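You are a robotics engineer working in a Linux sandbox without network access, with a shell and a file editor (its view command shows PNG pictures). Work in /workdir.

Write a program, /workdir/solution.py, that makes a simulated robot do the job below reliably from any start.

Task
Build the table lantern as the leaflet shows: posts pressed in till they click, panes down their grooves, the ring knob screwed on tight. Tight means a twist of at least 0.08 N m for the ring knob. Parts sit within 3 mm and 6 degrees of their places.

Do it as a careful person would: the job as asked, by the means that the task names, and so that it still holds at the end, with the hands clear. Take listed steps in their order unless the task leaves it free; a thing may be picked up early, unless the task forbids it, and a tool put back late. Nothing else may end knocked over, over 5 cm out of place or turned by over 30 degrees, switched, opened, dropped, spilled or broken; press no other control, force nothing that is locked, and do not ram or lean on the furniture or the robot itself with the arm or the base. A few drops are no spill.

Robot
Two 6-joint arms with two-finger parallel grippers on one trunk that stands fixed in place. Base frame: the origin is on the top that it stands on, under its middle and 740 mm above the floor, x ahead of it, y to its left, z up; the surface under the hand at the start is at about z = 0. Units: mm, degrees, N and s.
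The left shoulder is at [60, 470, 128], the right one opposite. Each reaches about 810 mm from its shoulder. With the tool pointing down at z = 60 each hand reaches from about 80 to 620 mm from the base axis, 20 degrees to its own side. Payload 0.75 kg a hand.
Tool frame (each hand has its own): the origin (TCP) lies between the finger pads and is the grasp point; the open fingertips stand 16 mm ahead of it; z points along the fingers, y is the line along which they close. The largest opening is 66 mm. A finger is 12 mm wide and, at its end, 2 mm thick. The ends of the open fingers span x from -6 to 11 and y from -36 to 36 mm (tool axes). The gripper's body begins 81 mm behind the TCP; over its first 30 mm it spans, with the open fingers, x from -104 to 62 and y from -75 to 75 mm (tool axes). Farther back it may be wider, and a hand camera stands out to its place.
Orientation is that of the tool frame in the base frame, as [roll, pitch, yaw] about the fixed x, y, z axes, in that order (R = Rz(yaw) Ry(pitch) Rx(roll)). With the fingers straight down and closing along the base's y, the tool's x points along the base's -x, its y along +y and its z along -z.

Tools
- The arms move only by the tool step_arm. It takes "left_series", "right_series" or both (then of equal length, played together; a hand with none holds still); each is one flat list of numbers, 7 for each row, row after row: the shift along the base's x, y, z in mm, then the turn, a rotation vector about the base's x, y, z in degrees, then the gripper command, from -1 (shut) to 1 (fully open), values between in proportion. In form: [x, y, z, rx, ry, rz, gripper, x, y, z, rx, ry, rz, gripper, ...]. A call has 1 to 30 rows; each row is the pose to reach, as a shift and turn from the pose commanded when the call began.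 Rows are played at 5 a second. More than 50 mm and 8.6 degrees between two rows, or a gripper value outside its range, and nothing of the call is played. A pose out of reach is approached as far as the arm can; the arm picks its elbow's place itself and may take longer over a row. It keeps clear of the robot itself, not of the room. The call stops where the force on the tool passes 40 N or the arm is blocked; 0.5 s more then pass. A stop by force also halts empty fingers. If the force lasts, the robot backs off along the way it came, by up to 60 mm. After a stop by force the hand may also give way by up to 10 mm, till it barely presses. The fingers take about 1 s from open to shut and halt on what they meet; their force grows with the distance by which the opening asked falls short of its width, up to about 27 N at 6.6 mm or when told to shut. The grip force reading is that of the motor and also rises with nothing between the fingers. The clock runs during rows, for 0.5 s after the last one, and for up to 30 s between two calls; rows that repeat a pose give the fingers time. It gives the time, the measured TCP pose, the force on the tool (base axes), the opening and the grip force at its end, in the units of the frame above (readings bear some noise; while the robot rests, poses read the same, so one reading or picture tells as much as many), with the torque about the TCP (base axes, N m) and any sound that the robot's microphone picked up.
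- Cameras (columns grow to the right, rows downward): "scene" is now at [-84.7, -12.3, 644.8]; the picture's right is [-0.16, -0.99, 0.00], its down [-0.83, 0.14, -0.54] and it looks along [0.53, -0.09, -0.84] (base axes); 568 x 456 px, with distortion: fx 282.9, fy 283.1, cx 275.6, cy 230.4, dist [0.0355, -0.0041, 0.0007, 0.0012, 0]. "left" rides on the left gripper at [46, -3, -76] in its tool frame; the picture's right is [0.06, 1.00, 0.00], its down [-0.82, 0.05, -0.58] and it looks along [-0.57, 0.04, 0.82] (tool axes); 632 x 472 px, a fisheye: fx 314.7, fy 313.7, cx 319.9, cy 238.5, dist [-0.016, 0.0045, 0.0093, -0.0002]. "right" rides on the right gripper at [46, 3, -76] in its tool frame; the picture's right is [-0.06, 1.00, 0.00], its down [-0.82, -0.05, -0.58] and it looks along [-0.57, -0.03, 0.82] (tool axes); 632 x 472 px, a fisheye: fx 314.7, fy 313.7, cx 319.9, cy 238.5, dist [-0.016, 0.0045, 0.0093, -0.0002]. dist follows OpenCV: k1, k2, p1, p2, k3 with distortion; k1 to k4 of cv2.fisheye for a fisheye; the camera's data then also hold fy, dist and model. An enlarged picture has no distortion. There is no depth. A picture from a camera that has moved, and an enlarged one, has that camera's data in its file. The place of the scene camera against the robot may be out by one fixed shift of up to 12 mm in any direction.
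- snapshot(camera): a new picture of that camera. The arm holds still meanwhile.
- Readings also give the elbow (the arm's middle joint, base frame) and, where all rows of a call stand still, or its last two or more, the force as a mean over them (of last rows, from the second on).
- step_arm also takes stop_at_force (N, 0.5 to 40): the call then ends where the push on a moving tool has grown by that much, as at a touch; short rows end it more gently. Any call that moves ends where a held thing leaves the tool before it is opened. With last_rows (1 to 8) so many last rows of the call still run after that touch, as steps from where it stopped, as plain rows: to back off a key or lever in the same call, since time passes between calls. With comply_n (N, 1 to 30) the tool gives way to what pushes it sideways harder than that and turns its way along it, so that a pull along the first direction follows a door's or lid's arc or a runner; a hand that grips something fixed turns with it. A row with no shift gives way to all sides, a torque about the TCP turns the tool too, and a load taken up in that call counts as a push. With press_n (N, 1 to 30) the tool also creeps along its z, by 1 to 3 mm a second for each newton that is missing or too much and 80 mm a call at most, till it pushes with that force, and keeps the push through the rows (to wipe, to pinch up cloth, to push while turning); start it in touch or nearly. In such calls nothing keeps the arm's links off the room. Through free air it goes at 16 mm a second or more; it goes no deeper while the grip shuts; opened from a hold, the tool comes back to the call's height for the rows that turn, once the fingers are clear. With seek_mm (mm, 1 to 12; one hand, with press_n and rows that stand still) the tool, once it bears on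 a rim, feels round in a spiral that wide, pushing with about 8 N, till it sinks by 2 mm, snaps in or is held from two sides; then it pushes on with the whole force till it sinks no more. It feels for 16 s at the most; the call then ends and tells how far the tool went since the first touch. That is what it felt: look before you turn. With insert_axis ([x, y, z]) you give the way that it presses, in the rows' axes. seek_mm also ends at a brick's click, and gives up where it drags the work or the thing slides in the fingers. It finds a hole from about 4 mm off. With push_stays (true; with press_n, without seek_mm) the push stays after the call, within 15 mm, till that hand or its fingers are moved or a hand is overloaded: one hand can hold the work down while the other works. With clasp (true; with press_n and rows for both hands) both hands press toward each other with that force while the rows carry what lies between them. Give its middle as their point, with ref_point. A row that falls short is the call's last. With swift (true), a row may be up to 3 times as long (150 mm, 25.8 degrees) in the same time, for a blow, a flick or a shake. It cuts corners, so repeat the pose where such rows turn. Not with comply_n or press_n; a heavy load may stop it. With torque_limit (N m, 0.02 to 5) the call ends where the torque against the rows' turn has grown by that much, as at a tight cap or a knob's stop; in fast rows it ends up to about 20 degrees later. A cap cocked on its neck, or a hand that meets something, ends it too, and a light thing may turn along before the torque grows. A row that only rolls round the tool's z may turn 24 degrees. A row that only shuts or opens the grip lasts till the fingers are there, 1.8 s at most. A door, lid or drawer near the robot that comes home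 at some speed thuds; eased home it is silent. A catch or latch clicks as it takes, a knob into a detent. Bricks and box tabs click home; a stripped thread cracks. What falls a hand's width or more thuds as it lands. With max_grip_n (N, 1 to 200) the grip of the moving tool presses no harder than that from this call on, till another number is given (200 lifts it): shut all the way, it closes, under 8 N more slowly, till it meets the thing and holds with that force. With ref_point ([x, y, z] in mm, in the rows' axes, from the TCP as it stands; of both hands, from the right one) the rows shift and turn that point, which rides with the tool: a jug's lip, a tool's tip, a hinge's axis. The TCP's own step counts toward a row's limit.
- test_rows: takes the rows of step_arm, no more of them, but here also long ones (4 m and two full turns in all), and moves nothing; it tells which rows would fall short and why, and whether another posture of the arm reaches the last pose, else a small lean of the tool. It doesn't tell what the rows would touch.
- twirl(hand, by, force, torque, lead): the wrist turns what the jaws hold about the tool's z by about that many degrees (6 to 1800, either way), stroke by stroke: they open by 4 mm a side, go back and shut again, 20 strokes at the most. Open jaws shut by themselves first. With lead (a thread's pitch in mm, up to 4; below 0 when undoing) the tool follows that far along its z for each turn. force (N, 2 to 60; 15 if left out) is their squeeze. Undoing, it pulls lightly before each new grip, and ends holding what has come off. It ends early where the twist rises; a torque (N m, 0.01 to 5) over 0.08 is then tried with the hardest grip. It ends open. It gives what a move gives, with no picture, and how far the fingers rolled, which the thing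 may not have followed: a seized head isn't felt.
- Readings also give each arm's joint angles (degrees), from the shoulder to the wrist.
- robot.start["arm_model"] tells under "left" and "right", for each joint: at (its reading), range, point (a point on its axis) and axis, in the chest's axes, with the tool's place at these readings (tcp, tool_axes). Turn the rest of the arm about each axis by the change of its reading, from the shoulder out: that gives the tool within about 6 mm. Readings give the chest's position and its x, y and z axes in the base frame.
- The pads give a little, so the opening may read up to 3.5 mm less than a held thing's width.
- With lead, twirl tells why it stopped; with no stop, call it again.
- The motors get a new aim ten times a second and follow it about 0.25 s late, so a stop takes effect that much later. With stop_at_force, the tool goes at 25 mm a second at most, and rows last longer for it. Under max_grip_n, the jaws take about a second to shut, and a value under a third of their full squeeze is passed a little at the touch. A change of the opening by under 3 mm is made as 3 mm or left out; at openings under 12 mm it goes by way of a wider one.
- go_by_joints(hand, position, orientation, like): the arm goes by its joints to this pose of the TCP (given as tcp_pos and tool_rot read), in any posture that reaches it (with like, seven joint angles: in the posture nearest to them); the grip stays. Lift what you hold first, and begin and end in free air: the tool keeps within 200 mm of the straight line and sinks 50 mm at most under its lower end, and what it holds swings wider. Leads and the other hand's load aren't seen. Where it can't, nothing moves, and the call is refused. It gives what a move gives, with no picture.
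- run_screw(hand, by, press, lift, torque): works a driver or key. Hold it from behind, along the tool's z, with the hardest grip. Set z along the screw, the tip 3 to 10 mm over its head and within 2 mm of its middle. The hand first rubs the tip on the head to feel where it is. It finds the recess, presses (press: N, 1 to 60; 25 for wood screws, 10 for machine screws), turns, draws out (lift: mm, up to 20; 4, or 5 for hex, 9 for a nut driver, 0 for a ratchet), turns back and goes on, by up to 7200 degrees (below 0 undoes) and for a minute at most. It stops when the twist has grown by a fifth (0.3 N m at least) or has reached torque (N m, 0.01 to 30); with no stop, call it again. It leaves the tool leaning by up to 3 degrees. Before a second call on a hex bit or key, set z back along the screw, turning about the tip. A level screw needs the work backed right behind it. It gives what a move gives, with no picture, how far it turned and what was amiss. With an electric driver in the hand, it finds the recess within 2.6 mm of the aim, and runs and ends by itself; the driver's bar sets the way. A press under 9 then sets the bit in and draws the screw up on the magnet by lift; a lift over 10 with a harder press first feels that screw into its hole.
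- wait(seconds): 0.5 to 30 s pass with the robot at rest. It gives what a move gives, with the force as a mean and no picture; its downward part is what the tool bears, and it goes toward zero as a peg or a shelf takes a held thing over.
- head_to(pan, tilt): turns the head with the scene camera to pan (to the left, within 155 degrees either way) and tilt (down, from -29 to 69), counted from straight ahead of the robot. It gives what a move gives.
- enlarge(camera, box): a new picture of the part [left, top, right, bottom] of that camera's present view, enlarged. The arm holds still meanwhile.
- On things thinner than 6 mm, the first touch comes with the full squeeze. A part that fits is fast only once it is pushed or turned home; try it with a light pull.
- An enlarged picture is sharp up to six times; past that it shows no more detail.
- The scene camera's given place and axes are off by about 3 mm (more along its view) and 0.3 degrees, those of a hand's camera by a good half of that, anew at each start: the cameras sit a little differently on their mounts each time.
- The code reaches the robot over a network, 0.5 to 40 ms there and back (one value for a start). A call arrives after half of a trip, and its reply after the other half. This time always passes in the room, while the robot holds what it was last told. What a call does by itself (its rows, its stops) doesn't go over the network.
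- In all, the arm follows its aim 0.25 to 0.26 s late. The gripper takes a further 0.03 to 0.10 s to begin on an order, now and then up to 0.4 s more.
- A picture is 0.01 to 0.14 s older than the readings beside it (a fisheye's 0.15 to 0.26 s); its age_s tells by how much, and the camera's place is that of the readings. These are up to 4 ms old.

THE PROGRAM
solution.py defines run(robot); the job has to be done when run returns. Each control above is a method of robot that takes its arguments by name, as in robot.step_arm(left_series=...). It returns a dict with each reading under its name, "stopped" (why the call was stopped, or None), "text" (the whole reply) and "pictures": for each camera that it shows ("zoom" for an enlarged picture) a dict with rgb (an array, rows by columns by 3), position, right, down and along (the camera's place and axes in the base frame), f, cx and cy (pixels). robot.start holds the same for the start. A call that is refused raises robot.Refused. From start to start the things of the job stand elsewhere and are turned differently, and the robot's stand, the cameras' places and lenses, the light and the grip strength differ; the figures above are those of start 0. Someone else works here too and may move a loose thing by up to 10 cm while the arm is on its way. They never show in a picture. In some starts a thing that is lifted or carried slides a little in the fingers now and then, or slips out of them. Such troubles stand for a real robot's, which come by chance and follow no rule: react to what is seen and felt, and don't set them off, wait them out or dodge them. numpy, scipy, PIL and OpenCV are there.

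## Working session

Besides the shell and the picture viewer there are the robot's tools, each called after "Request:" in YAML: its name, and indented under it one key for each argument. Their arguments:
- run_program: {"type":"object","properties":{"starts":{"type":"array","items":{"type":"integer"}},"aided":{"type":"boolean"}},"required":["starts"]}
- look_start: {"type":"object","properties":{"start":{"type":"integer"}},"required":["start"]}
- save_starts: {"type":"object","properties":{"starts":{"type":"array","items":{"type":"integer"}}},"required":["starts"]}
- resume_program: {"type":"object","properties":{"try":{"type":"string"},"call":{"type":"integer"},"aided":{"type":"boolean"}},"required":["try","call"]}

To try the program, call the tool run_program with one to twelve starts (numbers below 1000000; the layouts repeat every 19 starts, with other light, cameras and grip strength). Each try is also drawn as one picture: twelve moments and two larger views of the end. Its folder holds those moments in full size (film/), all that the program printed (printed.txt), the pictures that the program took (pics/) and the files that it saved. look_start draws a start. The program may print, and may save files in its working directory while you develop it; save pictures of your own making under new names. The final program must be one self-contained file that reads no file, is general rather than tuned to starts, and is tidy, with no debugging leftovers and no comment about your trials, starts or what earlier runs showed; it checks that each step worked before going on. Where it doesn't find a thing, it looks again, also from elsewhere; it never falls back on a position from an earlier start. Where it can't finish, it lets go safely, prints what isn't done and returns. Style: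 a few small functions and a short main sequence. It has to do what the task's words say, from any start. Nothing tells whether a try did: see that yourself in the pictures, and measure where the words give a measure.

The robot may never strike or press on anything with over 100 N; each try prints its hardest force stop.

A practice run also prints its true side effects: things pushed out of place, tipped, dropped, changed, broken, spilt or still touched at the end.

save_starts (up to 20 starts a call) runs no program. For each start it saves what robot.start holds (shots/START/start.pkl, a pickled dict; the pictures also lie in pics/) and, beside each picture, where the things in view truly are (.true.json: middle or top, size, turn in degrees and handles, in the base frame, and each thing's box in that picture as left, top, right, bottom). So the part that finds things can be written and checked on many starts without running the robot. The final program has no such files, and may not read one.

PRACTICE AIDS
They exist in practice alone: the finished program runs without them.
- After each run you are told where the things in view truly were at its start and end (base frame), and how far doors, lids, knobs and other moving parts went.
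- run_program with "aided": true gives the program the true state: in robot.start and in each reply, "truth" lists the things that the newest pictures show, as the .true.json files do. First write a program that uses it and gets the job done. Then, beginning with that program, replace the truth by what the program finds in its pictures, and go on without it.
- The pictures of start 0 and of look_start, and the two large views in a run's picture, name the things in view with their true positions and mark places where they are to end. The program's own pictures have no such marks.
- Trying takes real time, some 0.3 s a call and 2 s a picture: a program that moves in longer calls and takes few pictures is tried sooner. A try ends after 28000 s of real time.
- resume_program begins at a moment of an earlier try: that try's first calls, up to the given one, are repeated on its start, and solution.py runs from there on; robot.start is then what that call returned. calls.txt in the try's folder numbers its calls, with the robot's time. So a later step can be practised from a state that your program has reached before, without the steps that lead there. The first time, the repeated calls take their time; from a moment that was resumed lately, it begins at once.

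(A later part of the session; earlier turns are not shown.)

Request:
run_program:
  starts: [55,56,57,58,59,60,61,62,63,64,65,66]

```text
start 55: the program ran to its end; ended at 1180 s after 648 calls; force stops 0; side effects: none; picture: runs/053_start55/film.png
truly, at the start (base frame, mm): cast lantern base middle [181.0, 35.0, 17.0], turned -17.0 degrees; snowflake pane middle [386.0, 234.0, 64.0], turned 2.0 degrees; snowflake pane middle [388.0, 184.0, 64.0], turned 2.0 degrees; snowflake pane middle [390.0, 134.0, 64.0], turned 2.0 degrees; snowflake pane middle [392.0, 84.0, 64.0], turned 2.0 degrees; beeswax candle middle [209.0, -288.0, 35.0], turned -137.0 degrees; top frame middle [327.0, -154.0, 6.0], turned -144.0 degrees; lantern roof middle [356.0, -363.0, 38.0], turned 165.0 degrees; corner post middle [134.0, 316.0, 76.0], turned -92.0 degrees; corner post middle [132.0, 266.0, 76.0], turned -92.0 degrees; corner post middle [130.0, 216.0, 76.0], turned -92.0 degrees; corner post middle [129.0, 166.0, 76.0], turned -92.0 degrees; ring knob middle [132.0, -313.0, 8.0], turned 27.0 degrees; pane board middle [389.0, 157.0, 13.0], turned -88.0 degrees; post board middle [131.0, 241.0, 11.0], turned -92.0 degrees; lantern leaflet middle [574.0, 28.0, 133.0], turned -89.0 degrees
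truly, at the end (base frame, mm): cast lantern base middle [222.0, 52.0, 17.0], turned -5.0 degrees; snowflake pane middle [172.0, 56.0, 81.0], turned -95.0 degrees; snowflake pane middle [217.0, 3.0, 81.0], turned -5.0 degrees; snowflake pane middle [272.0, 48.0, 81.0], turned -95.0 degrees; snowflake pane middle [227.0, 101.0, 81.0], turned -5.0 degrees; beeswax candle middle [222.0, 53.0, 59.0], turned 131.0 degrees; top frame middle [222.0, 52.0, 145.0], turned 174.0 degrees; lantern roof middle [222.0, 52.0, 181.0], turned -97.0 degrees; corner post middle [168.0, 7.0, 79.0], turned -95.0 degrees; corner post middle [267.0, -2.0, 79.0], turned -95.0 degrees; corner post middle [276.0, 98.0, 79.0], turned -95.0 degrees; corner post middle [177.0, 107.0, 79.0], turned -95.0 degrees; ring knob middle [222.0, 52.0, 232.0], turned -96.0 degrees
Trouble: the base is not where it was expected
END c648 t1180 r2763 step 12

start 56: the program ran to its end; ended at 1058 s after 621 calls; force stops 0; side effects: none; picture: runs/053_start56/film.png
truly, at the start (base frame, mm): cast lantern base middle [287.0, -36.0, 17.0], turned -116.0 degrees; snowflake pane middle [389.0, 288.0, 64.0], turned 12.0 degrees; snowflake pane middle [399.0, 239.0, 64.0], turned 12.0 degrees; snowflake pane middle [409.0, 190.0, 64.0], turned 12.0 degrees; snowflake pane middle [420.0, 141.0, 64.0], turned 12.0 degrees; beeswax candle middle [244.0, -462.0, 20.0], turned -78.0 degrees; top frame middle [287.0, -247.0, 6.0], turned 179.0 degrees; lantern roof middle [453.0, -297.0, 38.0], turned 107.0 degrees; corner post middle [208.0, 316.0, 76.0], turned -84.0 degrees; corner post middle [213.0, 267.0, 76.0], turned -84.0 degrees; corner post middle [218.0, 217.0, 76.0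], turned -84.0 degrees; corner post middle [223.0, 167.0, 76.0], turned -84.0 degrees; ring knob middle [239.0, -408.0, 8.0], turned 141.0 degrees; pane board middle [405.0, 213.0, 13.0], turned -78.0 degrees; post board middle [216.0, 242.0, 11.0], turned -84.0 degrees; lantern leaflet middle [624.0, 6.0, 133.0], turned -91.0 degrees
truly, at the end (base frame, mm): cast lantern base middle [264.0, 47.0, 17.0], turned -88.0 degrees; snowflake pane middle [215.0, 46.0, 81.0], turned -88.0 degrees; snowflake pane middle [265.0, -3.0, 81.0], turned 2.0 degrees; snowflake pane middle [314.0, 49.0, 81.0], turned -88.0 degrees; snowflake pane middle [263.0, 97.0, 81.0], turned 2.0 degrees; beeswax candle middle [264.0, 47.0, 59.0], turned 113.0 degrees; top frame middle [264.0, 47.0, 145.0], turned 91.0 degrees; lantern roof middle [264.0, 47.0, 181.0], turned -179.0 degrees; corner post middle [212.0, 96.0, 79.0], turned 2.0 degrees; corner post middle [216.0, -4.0, 79.0], turned 2.0 degrees; corner post middle [316.0, -1.0, 79.0], turned -88.0 degrees; corner post middle [312.0, 99.0, 79.0], turned -87.0 degrees; ring knob middle [264.0, 47.0, 232.0], turned 91.0 degrees
END c621 t1058 r2558 step 12

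start 57: the program ran to its end; ended at 1298 s after 726 calls; force stops 0; side effects: none; picture: runs/053_start57/film.png
truly, at the start (base frame, mm): cast lantern base middle [307.0, -36.0, 17.0], turned -45.0 degrees; snowflake pane middle [424.0, 299.0, 64.0], turned -2.0 degrees; snowflake pane middle [423.0, 249.0, 64.0], turned -2.0 degrees; snowflake pane middle [422.0, 199.0, 64.0], turned -2.0 degrees; snowflake pane middle [420.0, 149.0, 64.0], turned -2.0 degrees; beeswax candle middle [157.0, -289.0, 35.0], turned -110.0 degrees; top frame middle [317.0, -221.0, 6.0], turned -82.0 degrees; lantern roof middle [259.0, -427.0, 38.0], turned 37.0 degrees; corner post middle [261.0, 308.0, 76.0], turned -111.0 degrees; corner post middle [243.0, 261.0, 76.0], turned -111.0 degrees; corner post middle [225.0, 214.0, 76.0], turned -111.0 degrees; corner post middle [207.0, 168.0, 76.0], turned -111.0 degrees; ring knob middle [462.0, -111.0, 8.0], turned 93.0 degrees; pane board middle [422.0, 222.0, 13.0], turned -92.0 degrees; post board middle [234.0, 238.0, 11.0], turned -111.0 degrees; lantern leaflet middle [617.0, 22.0, 133.0], turned -92.0 degrees
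truly, at the end (base frame, mm): cast lantern base middle [293.0, 51.0, 17.0], turned -30.0 degrees; snowflake pane middle [249.0, 76.0, 81.0], turned -120.0 degrees; snowflake pane middle [268.0, 8.0, 81.0], turned -30.0 degrees; snowflake pane middle [337.0, 26.0, 81.0], turned -120.0 degrees; snowflake pane middle [318.0, 95.0, 81.0], turned -30.0 degrees; beeswax candle middle [293.0, 52.0, 59.0], turned 99.0 degrees; top frame middle [293.0, 52.0, 145.0], turned -120.0 degrees; lantern roof middle [293.0, 52.0, 181.0], turned -121.0 degrees; corner post middle [275.0, 120.0, 79.0], turned -120.0 degrees; corner post middle [225.0, 33.0, 79.0], turned -30.0 degrees; corner post middle [312.0, -17.0, 79.0], turned -30.0 degrees; corner post middle [362.0, 70.0, 79.0], turned -30.0 degrees; ring knob middle [293.0, 52.0, 232.0], turned 59.0 degrees
Trouble: the fingers have missed the roof
Trouble: the right arm was stopped in row 9 (right hand): the held thing left the tool; the commanded pose is now the measured one
END c726 t1298 r3081 step 12

start 58: the program ran to its end; ended at 1111 s after 643 calls; force stops 0; side effects: none; picture: runs/053_start58/film.png
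truly, at the start (base frame, mm): cast lantern base middle [218.0, 14.0, 17.0], turned -43.0 degrees; snowflake pane middle [320.0, 331.0, 64.0], turned -7.0 degrees; snowflake pane middle [314.0, 282.0, 64.0], turned -7.0 degrees; snowflake pane middle [307.0, 232.0, 64.0], turned -7.0 degrees; snowflake pane middle [301.0, 183.0, 64.0], turned -7.0 degrees; beeswax candle middle [422.0, -267.0, 35.0], turned 101.0 degrees; top frame middle [245.0, -374.0, 6.0], turned 4.0 degrees; lantern roof middle [253.0, -183.0, 38.0], turned -93.0 degrees; corner post middle [165.0, 371.0, 76.0], turned -113.0 degrees; corner post middle [146.0, 325.0, 76.0], turned -113.0 degrees; corner post middle [127.0, 279.0, 76.0], turned -113.0 degrees; corner post middle [107.0, 233.0, 76.0], turned -113.0 degrees; ring knob middle [107.0, -148.0, 8.0], turned 148.0 degrees; pane board middle [310.0, 255.0, 13.0], turned -97.0 degrees; lantern leaflet middle [520.0, 34.0, 133.0], turned -86.0 degrees; post board middle [136.0, 302.0, 11.0], turned -113.0 degrees
truly, at the end (base frame, mm): cast lantern base middle [249.0, 55.0, 17.0], turned -13.0 degrees; snowflake pane middle [200.0, 65.0, 81.0], turned -103.0 degrees; snowflake pane middle [238.0, 6.0, 81.0], turned -13.0 degrees; snowflake pane middle [297.0, 44.0, 81.0], turned -103.0 degrees; snowflake pane middle [259.0, 104.0, 81.0], turned -13.0 degrees; beeswax candle middle [249.0, 55.0, 59.0], turned 178.0 degrees; top frame middle [249.0, 55.0, 145.0], turned -103.0 degrees; lantern roof middle [249.0, 55.0, 181.0], turned -104.0 degrees; corner post middle [211.0, 115.0, 79.0], turned -103.0 degrees; corner post middle [308.0, 92.0, 79.0], turned -13.0 degrees; corner post middle [286.0, -5.0, 79.0], turned -103.0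 degrees; corner post middle [189.0, 17.0, 79.0], turned -103.0 degrees; ring knob middle [249.0, 55.0, 232.0], turned -104.0 degrees
END c643 t1111 r2737 step 12

start 59: the program ran to its end; ended at 1024 s after 617 calls; force stops 0; side effects: none; picture: runs/053_start59/film.png
truly, at the start (base frame, mm): cast lantern base middle [285.0, 95.0, 17.0], turned -136.0 degrees; snowflake pane middle [322.0, 419.0, 64.0], turned -4.0 degrees; snowflake pane middle [318.0, 369.0, 64.0], turned -4.0 degrees; snowflake pane middle [315.0, 319.0, 64.0], turned -4.0 degrees; snowflake pane middle [311.0, 269.0, 64.0], turned -4.0 degrees; beeswax candle middle [78.0, -316.0, 35.0], turned -105.0 degrees; top frame middle [156.0, -90.0, 6.0], turned 102.0 degrees; lantern roof middle [324.0, -94.0, 38.0], turned 125.0 degrees; corner post middle [60.0, 256.0, 76.0], turned -111.0 degrees; corner post middle [42.0, 209.0, 76.0], turned -111.0 degrees; corner post middle [24.0, 163.0, 76.0], turned -111.0 degrees; corner post middle [6.0, 116.0, 76.0], turned -111.0 degrees; ring knob middle [290.0, -221.0, 8.0], turned -143.0 degrees; lantern leaflet middle [525.0, 41.0, 133.0], turned -89.0 degrees; pane board middle [316.0, 342.0, 13.0], turned -94.0 degrees; post board middle [33.0, 186.0, 11.0], turned -111.0 degrees
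truly, at the end (base frame, mm): cast lantern base middle [285.0, 95.0, 17.0], turned -136.0 degrees; snowflake pane middle [321.0, 59.0, 81.0], turned -136.0 degrees; snowflake pane middle [322.0, 130.0, 81.0], turned -47.0 degrees; snowflake pane middle [251.0, 132.0, 81.0], turned -136.0 degrees; snowflake pane middle [250.0, 61.0, 81.0], turned -46.0 degrees; beeswax candle middle [286.0, 95.0, 59.0], turned 146.0 degrees; top frame middle [285.0, 95.0, 145.0], turned 133.0 degrees; lantern roof middle [285.0, 95.0, 181.0], turned 132.0 degrees; corner post middle [284.0, 25.0, 79.0], turned -46.0 degrees; corner post middle [356.0, 94.0, 79.0], turned -46.0 degrees; corner post middle [215.0, 97.0, 79.0], turned -46.0 degrees; corner post middle [287.0, 166.0, 79.0], turned -46.0 degrees; ring knob middle [285.0, 95.0, 232.0], turned 43.0 degrees
END c617 t1024 r2555 step 12

start 60: the program ran to its end; ended at 1079 s after 624 calls; force stops 0; side effects: none; picture: runs/053_start60/film.png
truly, at the start (base frame, mm): cast lantern base middle [212.0, 26.0, 17.0], turned 39.0 degrees; snowflake pane middle [383.0, 376.0, 64.0], turned -9.0 degrees; snowflake pane middle [375.0, 326.0, 64.0], turned -9.0 degrees; snowflake pane middle [367.0, 277.0, 64.0], turned -9.0 degrees; snowflake pane middle [359.0, 228.0, 64.0], turned -9.0 degrees; beeswax candle middle [195.0, -303.0, 35.0], turned 161.0 degrees; top frame middle [139.0, -179.0, 6.0], turned -176.0 degrees; lantern roof middle [375.0, -184.0, 38.0], turned -60.0 degrees; corner post middle [196.0, 308.0, 76.0], turned -124.0 degrees; corner post middle [168.0, 266.0, 76.0], turned -124.0 degrees; corner post middle [141.0, 225.0, 76.0], turned -124.0 degrees; corner post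 middle [113.0, 183.0, 76.0], turned -124.0 degrees; ring knob middle [392.0, -332.0, 8.0], turned 67.0 degrees; pane board middle [371.0, 300.0, 13.0], turned -99.0 degrees; post board middle [155.0, 246.0, 11.0], turned -124.0 degrees; lantern leaflet middle [581.0, 9.0, 133.0], turned -89.0 degrees
truly, at the end (base frame, mm): cast lantern base middle [258.0, 55.0, 17.0], turned 71.0 degrees; snowflake pane middle [211.0, 71.0, 81.0], turned -108.0 degrees; snowflake pane middle [243.0, 8.0, 81.0], turned -19.0 degrees; snowflake pane middle [305.0, 39.0, 81.0], turned -109.0 degrees; snowflake pane middle [275.0, 103.0, 81.0], turned -19.0 degrees; beeswax candle middle [258.0, 54.0, 59.0], turned 51.0 degrees; top frame middle [258.0, 55.0, 145.0], turned 71.0 degrees; lantern roof middle [258.0, 55.0, 181.0], turned -20.0 degrees; corner post middle [195.0, 23.0, 79.0], turned -109.0 degrees; corner post middle [290.0, -9.0, 79.0], turned -109.0 degrees; corner post middle [322.0, 86.0, 79.0], turned -19.0 degrees; corner post middle [227.0, 118.0, 79.0], turned -109.0 degrees; ring knob middle [258.0, 55.0, 232.0], turned 70.0 degrees
END c624 t1079 r2702 step 12

start 61: the program ran to its end; ended at 1090 s after 642 calls; force stops 0; side effects: none; picture: runs/053_start61/film.png
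truly, at the start (base frame, mm): cast lantern base middle [157.0, 11.0, 17.0], turned -2.0 degrees; snowflake pane middle [257.0, 394.0, 64.0], turned -3.0 degrees; snowflake pane middle [255.0, 344.0, 64.0], turned -3.0 degrees; snowflake pane middle [253.0, 294.0, 64.0], turned -3.0 degrees; snowflake pane middle [251.0, 244.0, 64.0], turned -3.0 degrees; beeswax candle middle [98.0, -161.0, 35.0], turned -22.0 degrees; top frame middle [253.0, -344.0, 6.0], turned 158.0 degrees; lantern roof middle [228.0, -175.0, 38.0], turned -99.0 degrees; corner post middle [70.0, 316.0, 76.0], turned -100.0 degrees; corner post middle [62.0, 266.0, 76.0], turned -100.0 degrees; corner post middle [53.0, 217.0, 76.0], turned -100.0 degrees; corner post middle [45.0, 168.0, 76.0], turned -100.0 degrees; ring knob middle [291.0, 91.0, 8.0], turned -7.0 degrees; lantern leaflet middle [450.0, -57.0, 133.0], turned -91.0 degrees; pane board middle [254.0, 317.0, 13.0], turned -93.0 degrees; post board middle [58.0, 242.0, 11.0], turned -100.0 degrees
truly, at the end (base frame, mm): cast lantern base middle [238.0, -29.0, 17.0], turned -13.0 degrees; snowflake pane middle [227.0, -78.0, 81.0], turned 167.0 degrees; snowflake pane middle [287.0, -41.0, 81.0], turned 77.0 degrees; snowflake pane middle [190.0, -18.0, 81.0], turned -103.0 degrees; snowflake pane middle [250.0, 20.0, 81.0], turned -14.0 degrees; beeswax candle middle [238.0, -29.0, 59.0], turned -65.0 degrees; top frame middle [238.0, -29.0, 145.0], turned 167.0 degrees; lantern roof middle [238.0, -29.0, 181.0], turned -104.0 degrees; corner post middle [178.0, -66.0, 79.0], turned -13.0 degrees; corner post middle [275.0, -89.0, 79.0], turned -13.0 degrees; corner post middle [298.0, 8.0, 79.0], turned -13.0 degrees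; corner post middle [201.0, 31.0, 79.0], turned -13.0 degrees; ring knob middle [238.0, -29.0, 232.0], turned 166.0 degrees
END c642 t1090 r2646 step 12

start 62: the program ran to its end; ended at 1033 s after 617 calls; force stops 0; side effects: none; picture: runs/053_start62/film.png
truly, at the start (base frame, mm): cast lantern base middle [305.0, 98.0, 17.0], turned 95.0 degrees; snowflake pane middle [429.0, 368.0, 64.0], turned -6.0 degrees; snowflake pane middle [423.0, 318.0, 64.0], turned -6.0 degrees; snowflake pane middle [418.0, 268.0, 64.0], turned -6.0 degrees; snowflake pane middle [413.0, 219.0, 64.0], turned -6.0 degrees; beeswax candle middle [180.0, -242.0, 35.0], turned -21.0 degrees; top frame middle [356.0, -97.0, 6.0], turned -144.0 degrees; lantern roof middle [473.0, -305.0, 38.0], turned -178.0 degrees; corner post middle [260.0, 374.0, 76.0], turned -108.0 degrees; corner post middle [244.0, 327.0, 76.0], turned -108.0 degrees; corner post middle [229.0, 279.0, 76.0], turned -108.0 degrees; corner post middle [213.0, 232.0, 76.0], turned -108.0 degrees; ring knob middle [231.0, -374.0, 8.0], turned -116.0 degrees; pane board middle [421.0, 291.0, 13.0], turned -96.0 degrees; post board middle [237.0, 303.0, 11.0], turned -108.0 degrees; lantern leaflet middle [617.0, 126.0, 133.0], turned -93.0 degrees
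truly, at the end (base frame, mm): cast lantern base middle [270.0, 68.0, 17.0], turned 82.0 degrees; snowflake pane middle [277.0, 117.0, 81.0], turned -8.0 degrees; snowflake pane middle [220.0, 75.0, 81.0], turned -98.0 degrees; snowflake pane middle [262.0, 19.0, 81.0], turned -8.0 degrees; snowflake pane middle [319.0, 61.0, 81.0], turned -98.0 degrees; beeswax candle middle [270.0, 68.0, 59.0], turned -89.0 degrees; top frame middle [270.0, 68.0, 145.0], turned 172.0 degrees; lantern roof middle [270.0, 68.0, 181.0], turned -99.0 degrees; corner post middle [228.0, 125.0, 79.0], turned -98.0 degrees; corner post middle [327.0, 111.0, 79.0], turned -8.0 degrees; corner post middle [213.0, 26.0, 79.0], turned -8.0 degrees; corner post middle [312.0, 12.0, 79.0], turned -98.0 degrees; ring knob middle [270.0, 68.0, 232.0], turned -159.0 degrees
END c617 t1033 r2611 step 12

start 63: the program ran to its end; ended at 1095 s after 662 calls; force stops 0; side effects: none; picture: runs/053_start63/film.png
truly, at the start (base frame, mm): cast lantern base middle [302.0, 104.0, 17.0], turned 15.0 degrees; snowflake pane middle [415.0, 380.0, 64.0], turned -2.0 degrees; snowflake pane middle [413.0, 330.0, 64.0], turned -2.0 degrees; snowflake pane middle [412.0, 280.0, 64.0], turned -2.0 degrees; snowflake pane middle [410.0, 230.0, 64.0], turned -2.0 degrees; beeswax candle middle [432.0, 13.0, 35.0], turned -107.0 degrees; top frame middle [144.0, -266.0, 6.0], turned 143.0 degrees; lantern roof middle [427.0, -212.0, 38.0], turned -90.0 degrees; corner post middle [278.0, 397.0, 76.0], turned -122.0 degrees; corner post middle [252.0, 354.0, 76.0], turned -122.0 degrees; corner post middle [225.0, 312.0, 76.0], turned -122.0 degrees; corner post middle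 [198.0, 270.0, 76.0], turned -122.0 degrees; ring knob middle [344.0, -80.0, 8.0], turned 131.0 degrees; pane board middle [413.0, 303.0, 13.0], turned -92.0 degrees; post board middle [238.0, 333.0, 11.0], turned -122.0 degrees; lantern leaflet middle [612.0, 64.0, 133.0], turned -90.0 degrees
truly, at the end (base frame, mm): cast lantern base middle [274.0, 74.0, 17.0], turned -5.0 degrees; snowflake pane middle [278.0, 123.0, 81.0], turned -5.0 degrees; snowflake pane middle [225.0, 78.0, 81.0], turned -95.0 degrees; snowflake pane middle [269.0, 25.0, 81.0], turned -5.0 degrees; snowflake pane middle [323.0, 70.0, 81.0], turned -95.0 degrees; beeswax candle middle [274.0, 74.0, 59.0], turned -112.0 degrees; top frame middle [274.0, 74.0, 145.0], turned -5.0 degrees; lantern roof middle [274.0, 74.0, 181.0], turned -6.0 degrees; corner post middle [220.0, 28.0, 79.0], turned 175.0 degrees; corner post middle [229.0, 128.0, 79.0], turned -95.0 degrees; corner post middle [328.0, 119.0, 79.0], turned -95.0 degrees; corner post middle [320.0, 20.0, 79.0], turned -95.0 degrees; ring knob middle [274.0, 74.0, 232.0], turned 84.0 degrees
Trouble: the right arm was stopped in row 9 (right hand): the held thing left the tool; the commanded pose is now the measured one
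END c662 t1095 r2792 step 12

start 64: the program ran to its end; ended at 1240 s after 743 calls; force stops 0; side effects: none; picture: runs/053_start64/film.png
truly, at the start (base frame, mm): cast lantern base middle [291.0, 15.0, 17.0], turned -20.0 degrees; snowflake pane middle [394.0, 297.0, 64.0], turned 1.0 degrees; snowflake pane middle [394.0, 247.0, 64.0], turned 1.0 degrees; snowflake pane middle [395.0, 197.0, 64.0], turned 1.0 degrees; snowflake pane middle [395.0, 147.0, 64.0], turned 1.0 degrees; beeswax candle middle [194.0, -277.0, 35.0], turned 60.0 degrees; top frame middle [238.0, -168.0, 6.0], turned -93.0 degrees; lantern roof middle [451.0, -326.0, 38.0], turned -107.0 degrees; corner post middle [138.0, 249.0, 76.0], turned -100.0 degrees; corner post middle [129.0, 200.0, 76.0], turned -100.0 degrees; corner post middle [121.0, 150.0, 76.0], turned -100.0 degrees; corner post middle [112.0, 101.0, 76.0], turned -100.0 degrees; ring knob middle [8.0, -264.0, 8.0], turned -42.0 degrees; pane board middle [395.0, 220.0, 13.0], turned -89.0 degrees; lantern leaflet middle [572.0, 24.0, 133.0], turned -91.0 degrees; post board middle [125.0, 175.0, 11.0], turned -100.0 degrees
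truly, at the end (base frame, mm): cast lantern base middle [274.0, 54.0, 17.0], turned -30.0 degrees; snowflake pane middle [231.0, 79.0, 81.0], turned -120.0 degrees; snowflake pane middle [249.0, 11.0, 81.0], turned -30.0 degrees; snowflake pane middle [318.0, 29.0, 81.0], turned -120.0 degrees; snowflake pane middle [300.0, 97.0, 81.0], turned -30.0 degrees; beeswax candle middle [274.0, 54.0, 59.0], turned -90.0 degrees; top frame middle [274.0, 54.0, 145.0], turned 150.0 degrees; lantern roof middle [274.0, 54.0, 181.0], turned -31.0 degrees; corner post middle [292.0, -14.0, 79.0], turned -30.0 degrees; corner post middle [343.0, 72.0, 79.0], turned 150.0 degrees; corner post middle [206.0, 36.0, 79.0], turned -30.0 degrees; corner post middle [256.0, 123.0, 79.0], turned -31.0 degrees; ring knob middle [274.0, 54.0, 232.0], turned 59.0 degrees
Trouble: the left arm was stopped in row 6 (left hand): the held thing left the tool; the commanded pose is now the measured one
Trouble: the right arm was stopped in row 16 (right hand): the held thing left the tool; the commanded pose is now the measured one
END c743 t1240 r3011 step 12

start 65: the program ran to its end; ended at 1169 s after 733 calls; force stops 0; side effects: none; picture: runs/053_start65/film.png
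truly, at the start (base frame, mm): cast lantern base middle [210.0, -43.0, 17.0], turned -71.0 degrees; snowflake pane middle [356.0, 328.0, 64.0], turned 7.0 degrees; snowflake pane middle [362.0, 279.0, 64.0], turned 7.0 degrees; snowflake pane middle [368.0, 229.0, 64.0], turned 7.0 degrees; snowflake pane middle [374.0, 179.0, 64.0], turned 7.0 degrees; beeswax candle middle [319.0, -227.0, 35.0], turned -103.0 degrees; top frame middle [122.0, -264.0, 6.0], turned 151.0 degrees; lantern roof middle [397.0, -88.0, 38.0], turned 93.0 degrees; corner post middle [149.0, 230.0, 76.0], turned -125.0 degrees; corner post middle [120.0, 189.0, 76.0], turned -125.0 degrees; corner post middle [91.0, 149.0, 76.0], turned -125.0 degrees; corner post middle [63.0, 108.0, 76.0], turned -125.0 degrees; ring knob middle [251.0, -175.0, 8.0], turned -28.0 degrees; pane board middle [365.0, 252.0, 13.0], turned -83.0 degrees; lantern leaflet middle [576.0, 9.0, 133.0], turned -90.0 degrees; post board middle [106.0, 169.0, 11.0], turned -125.0 degrees
truly, at the end (base frame, mm): cast lantern base middle [260.0, 55.0, 17.0], turned -112.0 degrees; snowflake pane middle [279.0, 102.0, 81.0], turned -22.0 degrees; snowflake pane middle [214.0, 74.0, 81.0], turned -112.0 degrees; snowflake pane middle [241.0, 9.0, 81.0], turned -22.0 degrees; snowflake pane middle [306.0, 36.0, 81.0], turned -113.0 degrees; beeswax candle middle [259.0, 56.0, 59.0], turned -35.0 degrees; top frame middle [260.0, 55.0, 145.0], turned 67.0 degrees; lantern roof middle [260.0, 55.0, 181.0], turned 157.0 degrees; corner post middle [287.0, -10.0, 79.0], turned -112.0 degrees; corner post middle [325.0, 83.0, 79.0], turned -23.0 degrees; corner post middle [194.0, 28.0, 79.0], turned -112.0 degrees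; corner post middle [233.0, 121.0, 79.0], turned -112.0 degrees; ring knob middle [260.0, 55.0, 232.0], turned 66.0 degrees
Trouble: the roof is not where it was expected
END c733 t1169 r2834 step 12

start 66: the program ran to its end; ended at 1121 s after 653 calls; force stops 0; side effects: none; picture: runs/053_start66/film.png
truly, at the start (base frame, mm): cast lantern base middle [357.0, -45.0, 17.0], turned 167.0 degrees; snowflake pane middle [414.0, 229.0, 64.0], turned 1.0 degrees; snowflake pane middle [415.0, 179.0, 64.0], turned 1.0 degrees; snowflake pane middle [416.0, 129.0, 64.0], turned 1.0 degrees; snowflake pane middle [417.0, 79.0, 64.0], turned 1.0 degrees; beeswax candle middle [207.0, -402.0, 35.0], turned 114.0 degrees; top frame middle [293.0, -206.0, 6.0], turned -95.0 degrees; lantern roof middle [446.0, -255.0, 38.0], turned -94.0 degrees; corner post middle [157.0, 243.0, 76.0], turned -71.0 degrees; corner post middle [173.0, 196.0, 76.0], turned -71.0 degrees; corner post middle [189.0, 149.0, 76.0], turned -71.0 degrees; corner post middle [205.0, 101.0, 76.0], turned -71.0 degrees; ring knob middle [139.0, -209.0, 8.0], turned -95.0 degrees; pane board middle [415.0, 152.0, 13.0], turned -89.0 degrees; post board middle [181.0, 172.0, 11.0], turned -71.0 degrees; lantern leaflet middle [629.0, -113.0, 133.0], turned -90.0 degrees
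truly, at the end (base frame, mm): cast lantern base middle [274.0, -37.0, 17.0], turned 169.0 degrees; snowflake pane middle [283.0, 12.0, 81.0], turned -12.0 degrees; snowflake pane middle [224.0, -28.0, 81.0], turned -101.0 degrees; snowflake pane middle [264.0, -86.0, 81.0], turned -11.0 degrees; snowflake pane middle [323.0, -47.0, 81.0], turned -101.0 degrees; beeswax candle middle [273.0, -37.0, 59.0], turned 43.0 degrees; top frame middle [273.0, -37.0, 145.0], turned 169.0 degrees; lantern roof middle [273.0, -37.0, 181.0], turned -12.0 degrees; corner post middle [215.0, -76.0, 79.0], turned -102.0 degrees; corner post middle [332.0, 2.0, 79.0], turned -101.0 degrees; corner post middle [234.0, 22.0, 79.0], turned -101.0 degrees; corner post middle [313.0, -96.0, 79.0], turned -101.0 degrees; ring knob middle [273.0, -37.0, 232.0], turned 168.0 degrees
END c653 t1121 r2653 step 12
```

```bash
cd /workdir; for n in 55 56 57 58 59 60 61 62 63 64 65 66; do echo "== $n $(grep -c 'dbg screw' runs/053_start$n/log.txt)"; grep "dbg screw" runs/053_start$n/log.txt | tail -3 | cut -c1-200; done; awk '/== 12|== 13/,0' runs/053_start62/log.txt | cut -c1-170 | head -60
```

```text
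== 55 110
    dbg screw 2160 5.0 [-0.02, 0.05, 0.05] [-1.0, -0.2, -0.3] [-0.8  0.1 -0.5  0.1  0. ]
    dbg screw 2180 5.0 [0.07, 0.0, 0.2] [-0.8, 0.2, 2.7] [-1.3  0.2 -0.7  0.   0.1]
    dbg screw 2200 7.5 [0.0, 0.0, 0.46] [-1.4, -0.3, 1.4] [-0.7  0.7 -0.7  0.   0.2]
== 56 110
    dbg screw 2160 4.9 [-0.04, 0.04, 0.0] [-0.7, 1.1, -0.7] [ 0.1  0.1 -0.3  0.1 -0.1]
    dbg screw 2180 4.9 [-0.06, 0.0, 0.1] [-1.0, 2.2, 0.2] [ 0.   0.1 -0.3  0.1 -0.1]
    dbg screw 2200 6.1 [0.02, -0.04, 0.49] [-2.6, 1.0, 1.7] [ 0.3  0.7 -0.3 -0.2 -0. ]
== 57 110
    dbg screw 2160 4.9 [-0.09, -0.06, 0.04] [-0.3, 1.2, 0.9] [-1.2 -1.5 -0.4 -1.5  0.2]
    dbg screw 2180 4.9 [-0.05, -0.06, 0.15] [-0.1, 0.9, -0.4] [-1.4 -1.7 -0.5 -1.8  0.1]
    dbg screw 2200 5.7 [-0.13, -0.06, 0.37] [-2.4, 0.9, 3.8] [-1.6 -1.8 -0.4  1.9  0.1]
== 58 111
    dbg screw 2180 5.0 [0.0, -0.06, 0.08] [-0.8, 1.9, -0.6] [-0.4 -0.5 -0.1  0.1  0. ]
    dbg screw 2200 5.0 [-0.05, -0.1, 0.17] [0.0, 1.4, 0.5] [-0.  -0.2 -0.2  0.2  0. ]
    dbg screw 2220 7.8 [-0.06, -0.12, 0.68] [-1.8, 1.2, 0.5] [-1.  -0.  -0.1  0.4  0.3]
== 59 111
    dbg screw 2180 5.0 [0.04, -0.03, 0.05] [0.7, 0.7, -0.1] [-0.2 -0.1 -0.4 -0.8  0.5]
    dbg screw 2200 5.0 [-0.04, 0.0, 0.17] [-0.3, -0.4, 0.1] [-0.2  0.2 -0.4 -0.9  0.6]
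    dbg screw 2220 5.6 [0.03, 0.07, 0.46] [-0.4, -0.4, 4.7] [ 0.1  0.5 -0.1  0.9 -0.5]
== 60 111
    dbg screw 2180 4.8 [0.03, 0.04, 0.06] [0.6, -0.7, 2.0] [-0.4 -0.6 -0.5 -0.5  0.6]
    dbg screw 2200 4.8 [0.12, 0.06, 0.18] [-0.4, -1.3, 5.8] [-0.6 -0.6 -0.5  0.7 -0.6]
    dbg screw 2220 9.0 [0.02, 0.59, 0.94] [-1.2, 0.9, 1.5] [ 0.  -0.2 -0.3  0.9 -0.9]
== 61 111
    dbg screw 2180 5.0 [-0.03, 0.05, 0.08] [-2.3, -3.9, 1.1] [1.4 1.4 0.1 0.2 0.7]
    dbg screw 2200 5.0 [-0.09, 0.03, 0.15] [-2.7, -2.8, 0.7] [1.4 1.3 0.1 0.2 0.7]
    dbg screw 2220 10.1 [-0.5, 0.08, 0.69] [-0.7, -4.5, 3.0] [ 1.6 -0.5  0.1 -0.2  0.5]
== 62 122
    dbg screw 2400 4.9 [0.12, -0.02, 0.07] [2.7, -2.5, 4.1] [-0.2  1.8 -0.3  1.5 -0.1]
    dbg screw 2420 4.9 [0.01, -0.1, 0.14] [2.4, -1.5, 1.0] [ 0.1  2.1 -0.5  1.5  0.1]
    dbg screw 2440 5.7 [-0.16, -0.16, 0.43] [2.1, -3.8, 0.6] [ 0.7  2.1 -0.6  1.4  0.3]
== 63 111
    dbg screw 2180 5.1 [-0.06, 0.02, 0.04] [-1.6, 1.6, -1.0] [ 0.2 -1.1 -0.2  0.2 -0.4]
    dbg screw 2200 5.1 [0.01, 0.01, 0.16] [0.2, 0.7, 3.3] [ 0.1 -1.2 -0.3  0.3 -0.3]
    dbg screw 2220 7.0 [-0.02, 0.01, 0.56] [-2.2, 1.5, 3.2] [ 0.2 -0.8 -0.2 -0.3  0.2]
== 64 112
    dbg screw 2200 5.0 [-0.12, 0.04, 0.07] [-0.6, 1.2, -0.4] [ 0.1 -0.   0.9  0.2 -0.1]
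    dbg screw 2220 5.0 [0.08, 0.01, 0.1] [-1.7, 0.7, 3.5] [ 0.8  0.3  0.7  0.1 -0. ]
    dbg screw 2240 5.6 [0.13, 0.53, 0.67] [-1.2, 0.7, 5.0] [ 1.8 -0.2  0.8  0.1 -0.3]
== 65 110
    dbg screw 2160 5.0 [0.04, 0.06, 0.04] [-1.2, 1.4, -0.4] [-0.2  0.8 -0.  -0.4  0.6]
    dbg screw 2180 5.0 [0.1, 0.02, 0.11] [-0.8, 0.9, 0.2] [ 0.1  1.3 -0.2 -0.3  0.8]
    dbg screw 2200 5.2 [0.02, -0.06, 0.44] [-2.7, 1.3, 1.6] [ 0.2  1.6 -0.2  0.4 -1. ]
== 66 110
    dbg screw 2160 5.1 [-0.01, -0.05, 0.02] [0.7, 1.9, 3.3] [-0.1 -0.2 -0.3  1.   0.3]
    dbg screw 2180 5.1 [0.09, -0.1, 0.15] [0.4, -1.2, -0.4] [-0.9  0.2 -0.3  1.1  0.6]
    dbg screw 2200 5.5 [0.19, -0.04, 0.37] [0.0, 0.2, 0.1] [-0.6  0.2 -0.3  1.2  0.7]
== 12 ring knob c357 t734 r1805
 way 12.1 [('right', [-1.0, 7.0, -1.0, 59.0, -51.0, 84.0]), ('left', [-0.0, 0.0, 32.0, 0.0, 180.0, 0.0])]
  [168 c361] right>ring knob 0.74/0.75 n219 d[-0.6  1.4 -0.7  0.2  4.1 -1.2] chi4 sd[0.2 0.5 0.1 0.3 0.4 0.4]
  [169 c364] right>ring knob 0.79 n222 d[ 0.1  0.4  0.   0.3  0.2 -0.1] chi1 sd[0.2 0.3 0.1 0.3 0.3 0.4]
 grabbed gap 22.4 hold err [ 0.1 -0.   1.3  0.   0.6 -0. ] grip 32.9
 lifted 22.4 [-0.5, -0.3, -1.8] [0.04, -0.03, 0.01] c367 t759 r1838
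  [170 c369] right>ring knob 0.77 n223 d[-0.1  0.4  0.2 -0.  -0.4  1. ] chi1 sd[0.2 0.5 0.1 0.6 0.4 1.6]
  [171 c372] left>ring knob 0.73/0.73 n186 d[-1.1  0.3  0.8 -0.2 -0.1 -0. ] chi1 sd[0.2 0.1 0.6 0.2 0.6 0.4]
  [172 c375] left>ring knob 0.72/0.72 n202 d[ 0.1  0.6  0.6  0.3 -0.  -0.1] chi3 sd[0.2 0.1 0.4 0.1 0.6 0.3]
 grabbed gap 4.9 hold err [ 0.3 -0.   0.9  0.   0.   0. ] grip 33.0
 put_in c379 t786 r1884
 peer right [ 63.5  -9.1  90.6   6.3  69.2 -12.2]
  [173 c383] left>roof 0.82 n680 d[-0.1 -0.8 -0.2  0.1  0.  -0.2] chi1 sd[0.2 0.2 0.6 0.3 0.3 0.2]
  [174 c383] left>ring knob 0.81 n131 d[-0.1  0.1 -0.6 -0.1  0.2 -0.2] chi1 sd[0.4 0.2 1.2 0.3 1.2 0.4]
  [175 c384] right>roof 0.89 n628 d[ 0.2  0.3 -0.6 -0.   0.2  0. ] chi0 sd[0.7 0.2 0.5 0.2 0.3 0.2]
  [176 c384] right>ring knob 0.75 n120 d[ 0.6 -0.2 -0.2  0.1  0.6  0.3] chi2 sd[0.7 0.2 0.4 0.3 1.1 0.5]
 hover [ 0.5  0.7 14.1 -0.3  0.6 -0. ] q [ -62.4   19.8   57.7    0.   101.7 -143.8]
  [177 c386] left>roof 0.82 n632 d[-0.2 -0.3 -0.   0.  -0.  -0. ] chi1 sd[0.2 0.2 0.4 0.2 0.2 0.1]
  [178 c386] left>ring knob 0.84 n129 d[-0.   0.1 -0.1  0.1  0.4 -0.1] chi0 sd[0.2 0.1 0.5 0.2 0.9 0.3]
  [179 c387] right>roof 0.88 n683 d[ 0.  -0.  -0.2 -0.1  0.1 -0. ] chi0 sd[0.5 0.1 0.3 0.2 0.2 0.2]
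  [180 c387] right>ring knob 0.77 n133 d[ 0.4 -0.  -0.3 -0.2  0.1  0.5] chi3 sd[0.5 0.2 0.3 0.2 0.8 0.4]
 hover [ 1.2  0.4 14.1 -0.3  0.7  0. ] q [ -62.3   19.8   57.7    0.1  101.7 -143.7]
 enter True [-1.6 -0.1  7.8  0.1  0.3 -0.1] [-0.1, 2.0, 0.1] [0.09, 0.07, 0.03]
 down [-1.6 -0.1  7.8  0.1  0.3 -0.1] [-0.1, 2.0, 0.1] [0.09, 0.07, 0.03] 4.9
    dbg screw 20 4.9 [0.06, 0.0, 0.01] [-0.7, 1.5, 0.7] [-1.3  0.   8.   0.3  0.4]
    dbg screw 40 4.9 [-0.01, -0.06, 0.03] [-1.1, 1.3, -0.5] [-1.3 -0.7  7.3  0.2  0.4]
    dbg screw 60 4.9 [-0.05, -0.03, 0.02] [-0.9, 1.6, 0.5] [-1.2 -0.9  7.3  0.3  0.3]
    dbg screw 80 4.9 [0.03, 0.03, 0.02] [-1.2, -1.1, 1.0] [-1.1 -1.6  6.8  0.3  0.2]
    dbg screw 100 4.9 [-0.02, -0.02, 0.03] [0.1, 0.8, -0.8] [-1.1 -1.6  6.8  0.4  0.3]
    dbg screw 120 4.9 [0.02, -0.02, 0.02] [-2.0, 2.5, 0.4] [-1.  -1.4  6.8  0.5  0.3]
    dbg screw 140 4.9 [0.0, -0.03, 0.03] [-1.2, 2.5, -0.4] [-1.2 -2.1  6.8  0.5  0.1]
    dbg screw 160 4.9 [-0.03, -0.01, 0.04] [-0.9, 1.5, -0.4] [-1.2 -1.8  7.2  0.6  0.2]
    dbg screw 180 4.9 [-0.02, -0.05, 0.02] [-1.3, 1.6, 0.1] [-1.9 -1.7  7.2  0.4  0.3]
    dbg screw 200 4.9 [-0.02, -0.04, 0.05] [-0.1, 0.7, -0.4] [-1.9 -1.9  7.1 -0.4 -0.1]
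    dbg screw 220 4.9 [-0.03, 0.0, 0.03] [-0.8, 1.2, -0.4] [-1.9 -1.4  7.2 -0.3 -0.1]
    dbg screw 240 4.9 [0.06, 0.0, 0.01] [0.2, 0.3, -0.5] [-2.2 -1.7  7.  -0.3  0.1]
    dbg screw 260 4.9 [-0.09, -0.07, 0.04] [-2.2, 2.9, 0.6] [-1.3 -0.7  6.7 -0.2 -0.3]
    dbg screw 280 4.9 [0.06, -0.02, 0.03] [0.6, 0.7, 0.0] [-1.6 -0.7  6.7 -0.1 -0.1]
    dbg screw 300 4.9 [0.1, 0.01, 0.06] [-0.3, -0.7, 0.2] [-1.7 -0.5  6.7  0.1 -0. ]
  [181 c407] left>roof 0.85 n891 d[-0.7  0.1 -0.3  0.1 -0.2  1.9] chi28 sd[0.2 0.2 0.5 0.2 0.2 0.2]
  [182 c407] left>ring knob 0.75/0.74 n164 d[ 0.3 -0.  -0.9  0.   0.2  1.1] chi1 sd[0.2 0.1 0.7 0.3 0.5 1. ]
    dbg screw 320 4.9 [0.01, -0.02, 0.04] [0.3, -0.5, 0.6] [-0.7 -0.2  5.7 -0.   0. ]
    dbg screw 340 4.9 [0.06, 0.0, 0.04] [-0.6, -0.3, 1.2] [-0.9 -0.6  5.7 -0.1  0.1]
    dbg screw 360 4.9 [0.03, 0.04, 0.03] [0.2, 0.7, 1.2] [-1.1 -1.   5.6 -0.   0.1]
    dbg screw 380 4.9 [0.0, 0.03, 0.04] [-1.9, 1.3, -1.1] [-1.3 -1.2  5.6  0.  -0.1]
    dbg screw 400 4.9 [0.01, 0.02, 0.03] [-0.6, 3.1, 0.0] [-1.5 -1.2  5.6 -0.  -0.1]
    dbg screw 420 4.9 [0.0, 0.07, 0.05] [-1.7, 1.6, 3.8] [-1.8 -1.3  5.4 -0.  -0.1]
    dbg screw 440 4.9 [0.03, 0.01, 0.06] [-0.5, 1.3, 0.3] [-2.  -1.   5.4 -0.1 -0.1]
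    dbg screw 460 4.9 [-0.01, 0.01, 0.01] [-1.4, 1.3, -0.1] [-2.2 -1.   5.2 -0.1 -0.2]
    dbg screw 480 4.9 [0.09, 0.01, 0.04] [-0.2, 0.7, 2.6] [-2.4 -0.8  5.2  0.1 -0.1]
  [183 c423] left>roof 0.85 n904 d[-1.1 -0.   0.   0.2 -0.2  0.8] chi8 sd[0.2 0.2 0.4 0.2 0.2 0.2]
  [184 c423] left>ring knob 0.77 n175 d[ 0.2 -0.  -0.  -0.1  0.2  1. ] chi0 sd[0.2 0.1 0.6 0.3 0.5 1. ]
    dbg screw 500 4.9 [0.06, 0.04, 0.06] [-0.8, 1.0, -0.2] [ 0.  -0.8  4.6 -0.3  0.4]
    dbg screw 520 4.9 [0.06, 0.04, 0.04] [0.8, 0.6, 1.2] [-0.1 -1.2  4.6 -0.4  0.4]
    dbg screw 540 4.9 [0.07, -0.03, 0.03] [-0.7, 0.0, 1.6] [-0.5 -1.7  4.4 -0.4  0.2]
    dbg screw 560 4.9 [0.05, 0.03, 0.03] [-0.1, -0.3, 2.3] [-0.5 -1.7  4.4  0.4 -0.3]
    dbg screw 580 4.9 [0.08, 0.01, 0.03] [1.2, 1.6, 2.6] [-1.1 -1.8  4.4  0.3 -0. ]
    dbg screw 600 4.9 [0.09, 0.0, 0.02] [1.1, -0.3, 4.0] [-1.5 -1.8  4.3  0.3  0.1]
    dbg screw 620 4.9 [-0.04, 0.05, 0.03] [0.1, 0.7, 2.3] [-1.7 -1.6  4.2  0.2  0.1]
    dbg screw 640 4.9 [0.02, 0.03, 0.07] [-0.6, 1.0, 0.8] [-2.  -1.3  4.2  0.2  0.1]
```

```bash
cd /workdir && grep -h "~~" runs/053_*/log.txt | sed 's/[0-9.]\+/N/g' | sort | uniq -c | sort -rn | cut -c1-200 | head; for n in 55 57 63 64 65; do echo "=== $n"; grep -B4 -A3 "TROUBLE" runs/053_start$n/log.txt | grep -v "no place to look" | cut -c1-190; done
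```

```text
     48    ~~ ['heard: snap']
      2    ~~ ['heard: thud']
=== 55
    dbg post [3.2 2.5 3.  3.7] 80 [240.  60.]
    dbg candle [3.1] 60 [240.  60.]
 site [240.  60.   0.   0.   0.  87.] from [221.9  51.9   0.   -0.    0.   82. ] c73 t180 r741
  [026 c75] left>base 0.05/0.23 n714 d[ 5.7 -1.7 -0.2 -0.2 -0.4 -0.2] chi17 sd[1.4 1.5 1.4 0.4 0.4 0.4] NO
 TROUBLE the base is not where it was expected c75
 FREE [] c75 t201 r762
  [027 c88] scene>leaflet 0.78 n430 d[ 0.1 -0.9  0.4 -0.2 -0.1 -0.1] chi2 sd[0.4 0.8 0.6 0.2 0.2 0.3]
  [028 c88] scene>base 0.04/0.84 n452 d[-15.   52.7   1.    0.1   0.1   0.2] chi22 sd[0.4 0.5 0.9 0.2 0.2 0.5]
=== 57
== 11 roof c366 t759 r1894
 way 2.4 [('right', [-0.0, -0.0, 67.0, -116.0, 116.0, 21.0])]
  [172 c370] right>roof 0.78 n843 d[ 1.  -0.3  1.1 -0.2 -0.2 -0.1] chi2 sd[0.2 0.2 0.4 0.2 0.2 0.2]
  [173 c373] right>roof 0.03/0.27 n719 d[-0.1  0.2 -1.7  0.2  0.   0. ] chi5 sd[0.8 0.8 0.8 0.3 0.3 0.2] NO
 TROUBLE the fingers have missed the roof c375
 FREE [] c375 t784 r1925
  [174 c391] scene>leaflet 0.83 n400 d[-0.  -1.1  1.   0.   0.1  0.1] chi2 sd[0.5 0.8 0.6 0.2 0.1 0.3]
  [175 c391] scene>base 0.77 n1124 d[ 0.3 -0.3 -0.6 -0.  -0.   0.1] chi1 sd[0.3 0.4 0.7 0.1 0.1 0.1]
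--
 grabbed gap 22.4 hold err [-0.5 -0.   0.8  0.   0.2  0. ] grip 32.2
 lifted 22.4 [0.6, 0.8, -2.2] [0.0, -0.05, -0.02] c430 t879 r2126
   !! step_arm stopped in row 9 (right hand): the held thing left the tool; the commanded pose is now the measured one []
   ~~ ['heard: thud']
 TROUBLE the right arm was stopped in row 9 (right hand): the held thing left the tool; the commanded pose is now the measured one c431
 FREE [('right', 0.0, array([390.8,  -7.8, 226.1]))] c431 t883 r2133
  [197 c447] scene>leaflet 0.83 n397 d[-0.  -0.8  0.8  0.   0.1  0. ] chi2 sd[0.4 0.7 0.5 0.1 0.1 0.2]
  [198 c447] scene>base 0.80 n1130 d[ 0.3 -0.2 -0.4  0.1 -0.   0. ] chi2 sd[0.3 0.3 0.6 0.1 0.1 0.1]
=== 63
  [--- c294] left>pane hidden
 grabbed gap 1.9 hold err [ 0.3 -0.   1.6  0.  -0.  -0. ] grip 32.9
 lifted 1.9 [0.7, 0.2, -1.5] [-0.05, -0.01, -0.02] c296 t607 r1569
 put_in c296 t607 r1569
  [145 c298] left>base 0.72/0.70 n964 d[-1.3 -0.   0.4  0.1  0.2 -0.1] chi1 sd[0.5 0.4 0.9 0.2 0.2 0.2]
  [--- c298] left>pane hidden
  [146 c299] right>base 0.84 n466 d[-1.8 -2.2  0.9  0.1  0.3  0.1] chi4 sd[0.3 1.1 1.2 0.1 0.1 0.2]
--
  [173 c357] right>roof 0.89 n850 d[-0.   1.4 -0.3  0.2  0.2  0.1] chi1 sd[0.2 0.2 0.4 0.2 0.2 0.1]
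  [174 c360] right>roof 0.90 n726 d[-0.2  0.4 -0.4  0.   0.2  0.1] chi1 sd[0.1 0.1 0.3 0.2 0.2 0.1]
 grabbed gap 33.3 hold err [ 0.6  0.   1.7  0.   0.7 -0. ] grip 33.5
   !! step_arm stopped in row 9 (right hand): the held thing left the tool; the commanded pose is now the measured one []
 TROUBLE the right arm was stopped in row 9 (right hand): the held thing left the tool; the commanded pose is now the measured one c363
 FREE [('right', 0.0, array([ 431.8, -213.5,  104.9]))] c363 t724 r1817
  [175 c379] scene>leaflet 0.80 n456 d[ 0.  -0.1  0.4  0.2 -0.  -0.1] chi1 sd[0.4 0.8 0.5 0.2 0.1 0.3]
  [176 c379] scene>base 0.73/0.72 n942 d[ 0.5  0.1 -0.6 -0.1  0.  -0.1] chi2 sd[0.5 0.2 0.7 0.1 0.1 0.1]
=== 64
 grabbed gap 15.5 hold err [-0.6 -0.  -0.   0.  -0.   0. ] grip 29.8
 lifted 15.5 [0.6, 0.1, -1.6] [0.01, -0.01, 0.01] c117 t255 r837
 put_in c117 t255 r837
   !! step_arm stopped in row 6 (left hand): the held thing left the tool; the commanded pose is now the measured one []
 TROUBLE the left arm was stopped in row 6 (left hand): the held thing left the tool; the commanded pose is now the measured one c118
 FREE [('left', 0.0, array([218.3, 156. , 203.5]))] c118 t258 r843
  [052 c134] scene>leaflet 0.82 n419 d[ 0.1 -0.6  0.3 -0.1  0.1  0.1] chi1 sd[0.5 0.8 0.6 0.2 0.2 0.3]
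  [053 c134] scene>base 0.86 n639 d[ 0.6 -0.6 -1.2 -0.  -0.1 -0. ] chi3 sd[0.4 0.4 0.8 0.2 0.2 0.2]
--
 grabbed gap 31.7 hold err [ 0.5  0.  -0.5  0.   0.1 -0. ] grip 29.8
 lifted 31.7 [-0.2, -1.2, -1.8] [0.07, -0.01, -0.03] c467 t909 r2231
   !! step_arm stopped in row 16 (right hand): the held thing left the tool; the commanded pose is now the measured one []
   ~~ ['heard: thud']
 TROUBLE the right arm was stopped in row 16 (right hand): the held thing left the tool; the commanded pose is now the measured one c468
 FREE [('right', 0.0, array([144.4, -73.6, 163.9]))] c468 t913 r2239
  [191 c484] scene>leaflet 0.84 n428 d[ 0.1 -0.3  0.3  0.   0.   0. ] chi0 sd[0.4 0.6 0.5 0.2 0.1 0.2]
  [192 c484] scene>base 0.82 n1149 d[ 0.3 -0.4 -0.6  0.   0.1  0. ] chi2 sd[0.3 0.3 0.6 0.1 0.1 0.1]
=== 65
    dbg sits [ 0.   0.  -0.   0.1 -0.1 -0.1]
== 11 roof c437 t792 r2023
 way 1.6 [('right', [-0.0, -0.0, 67.0, -116.0, 116.0, 21.0])]
  [218 c441] right>roof 0.02/0.18 n848 d[-0.7  0.7  0.6  0.1  0.1 -0.1] chi1 sd[1.6 1.6 1.3 0.3 0.3 0.5] NO
 TROUBLE the roof is not where it was expected c441
 FREE [] c441 t810 r2046
  [219 c454] scene>leaflet 0.73/0.74 n447 d[-0.1  0.1  0.1  0.1  0.1  0.2] chi1 sd[0.5 0.8 0.6 0.2 0.2 0.3]
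  [220 c454] scene>base 0.69/0.69 n1147 d[ 0.4  0.5 -0.9  0.   0.1 -0. ] chi4 sd[0.4 0.3 0.7 0.1 0.1 0.1]
```

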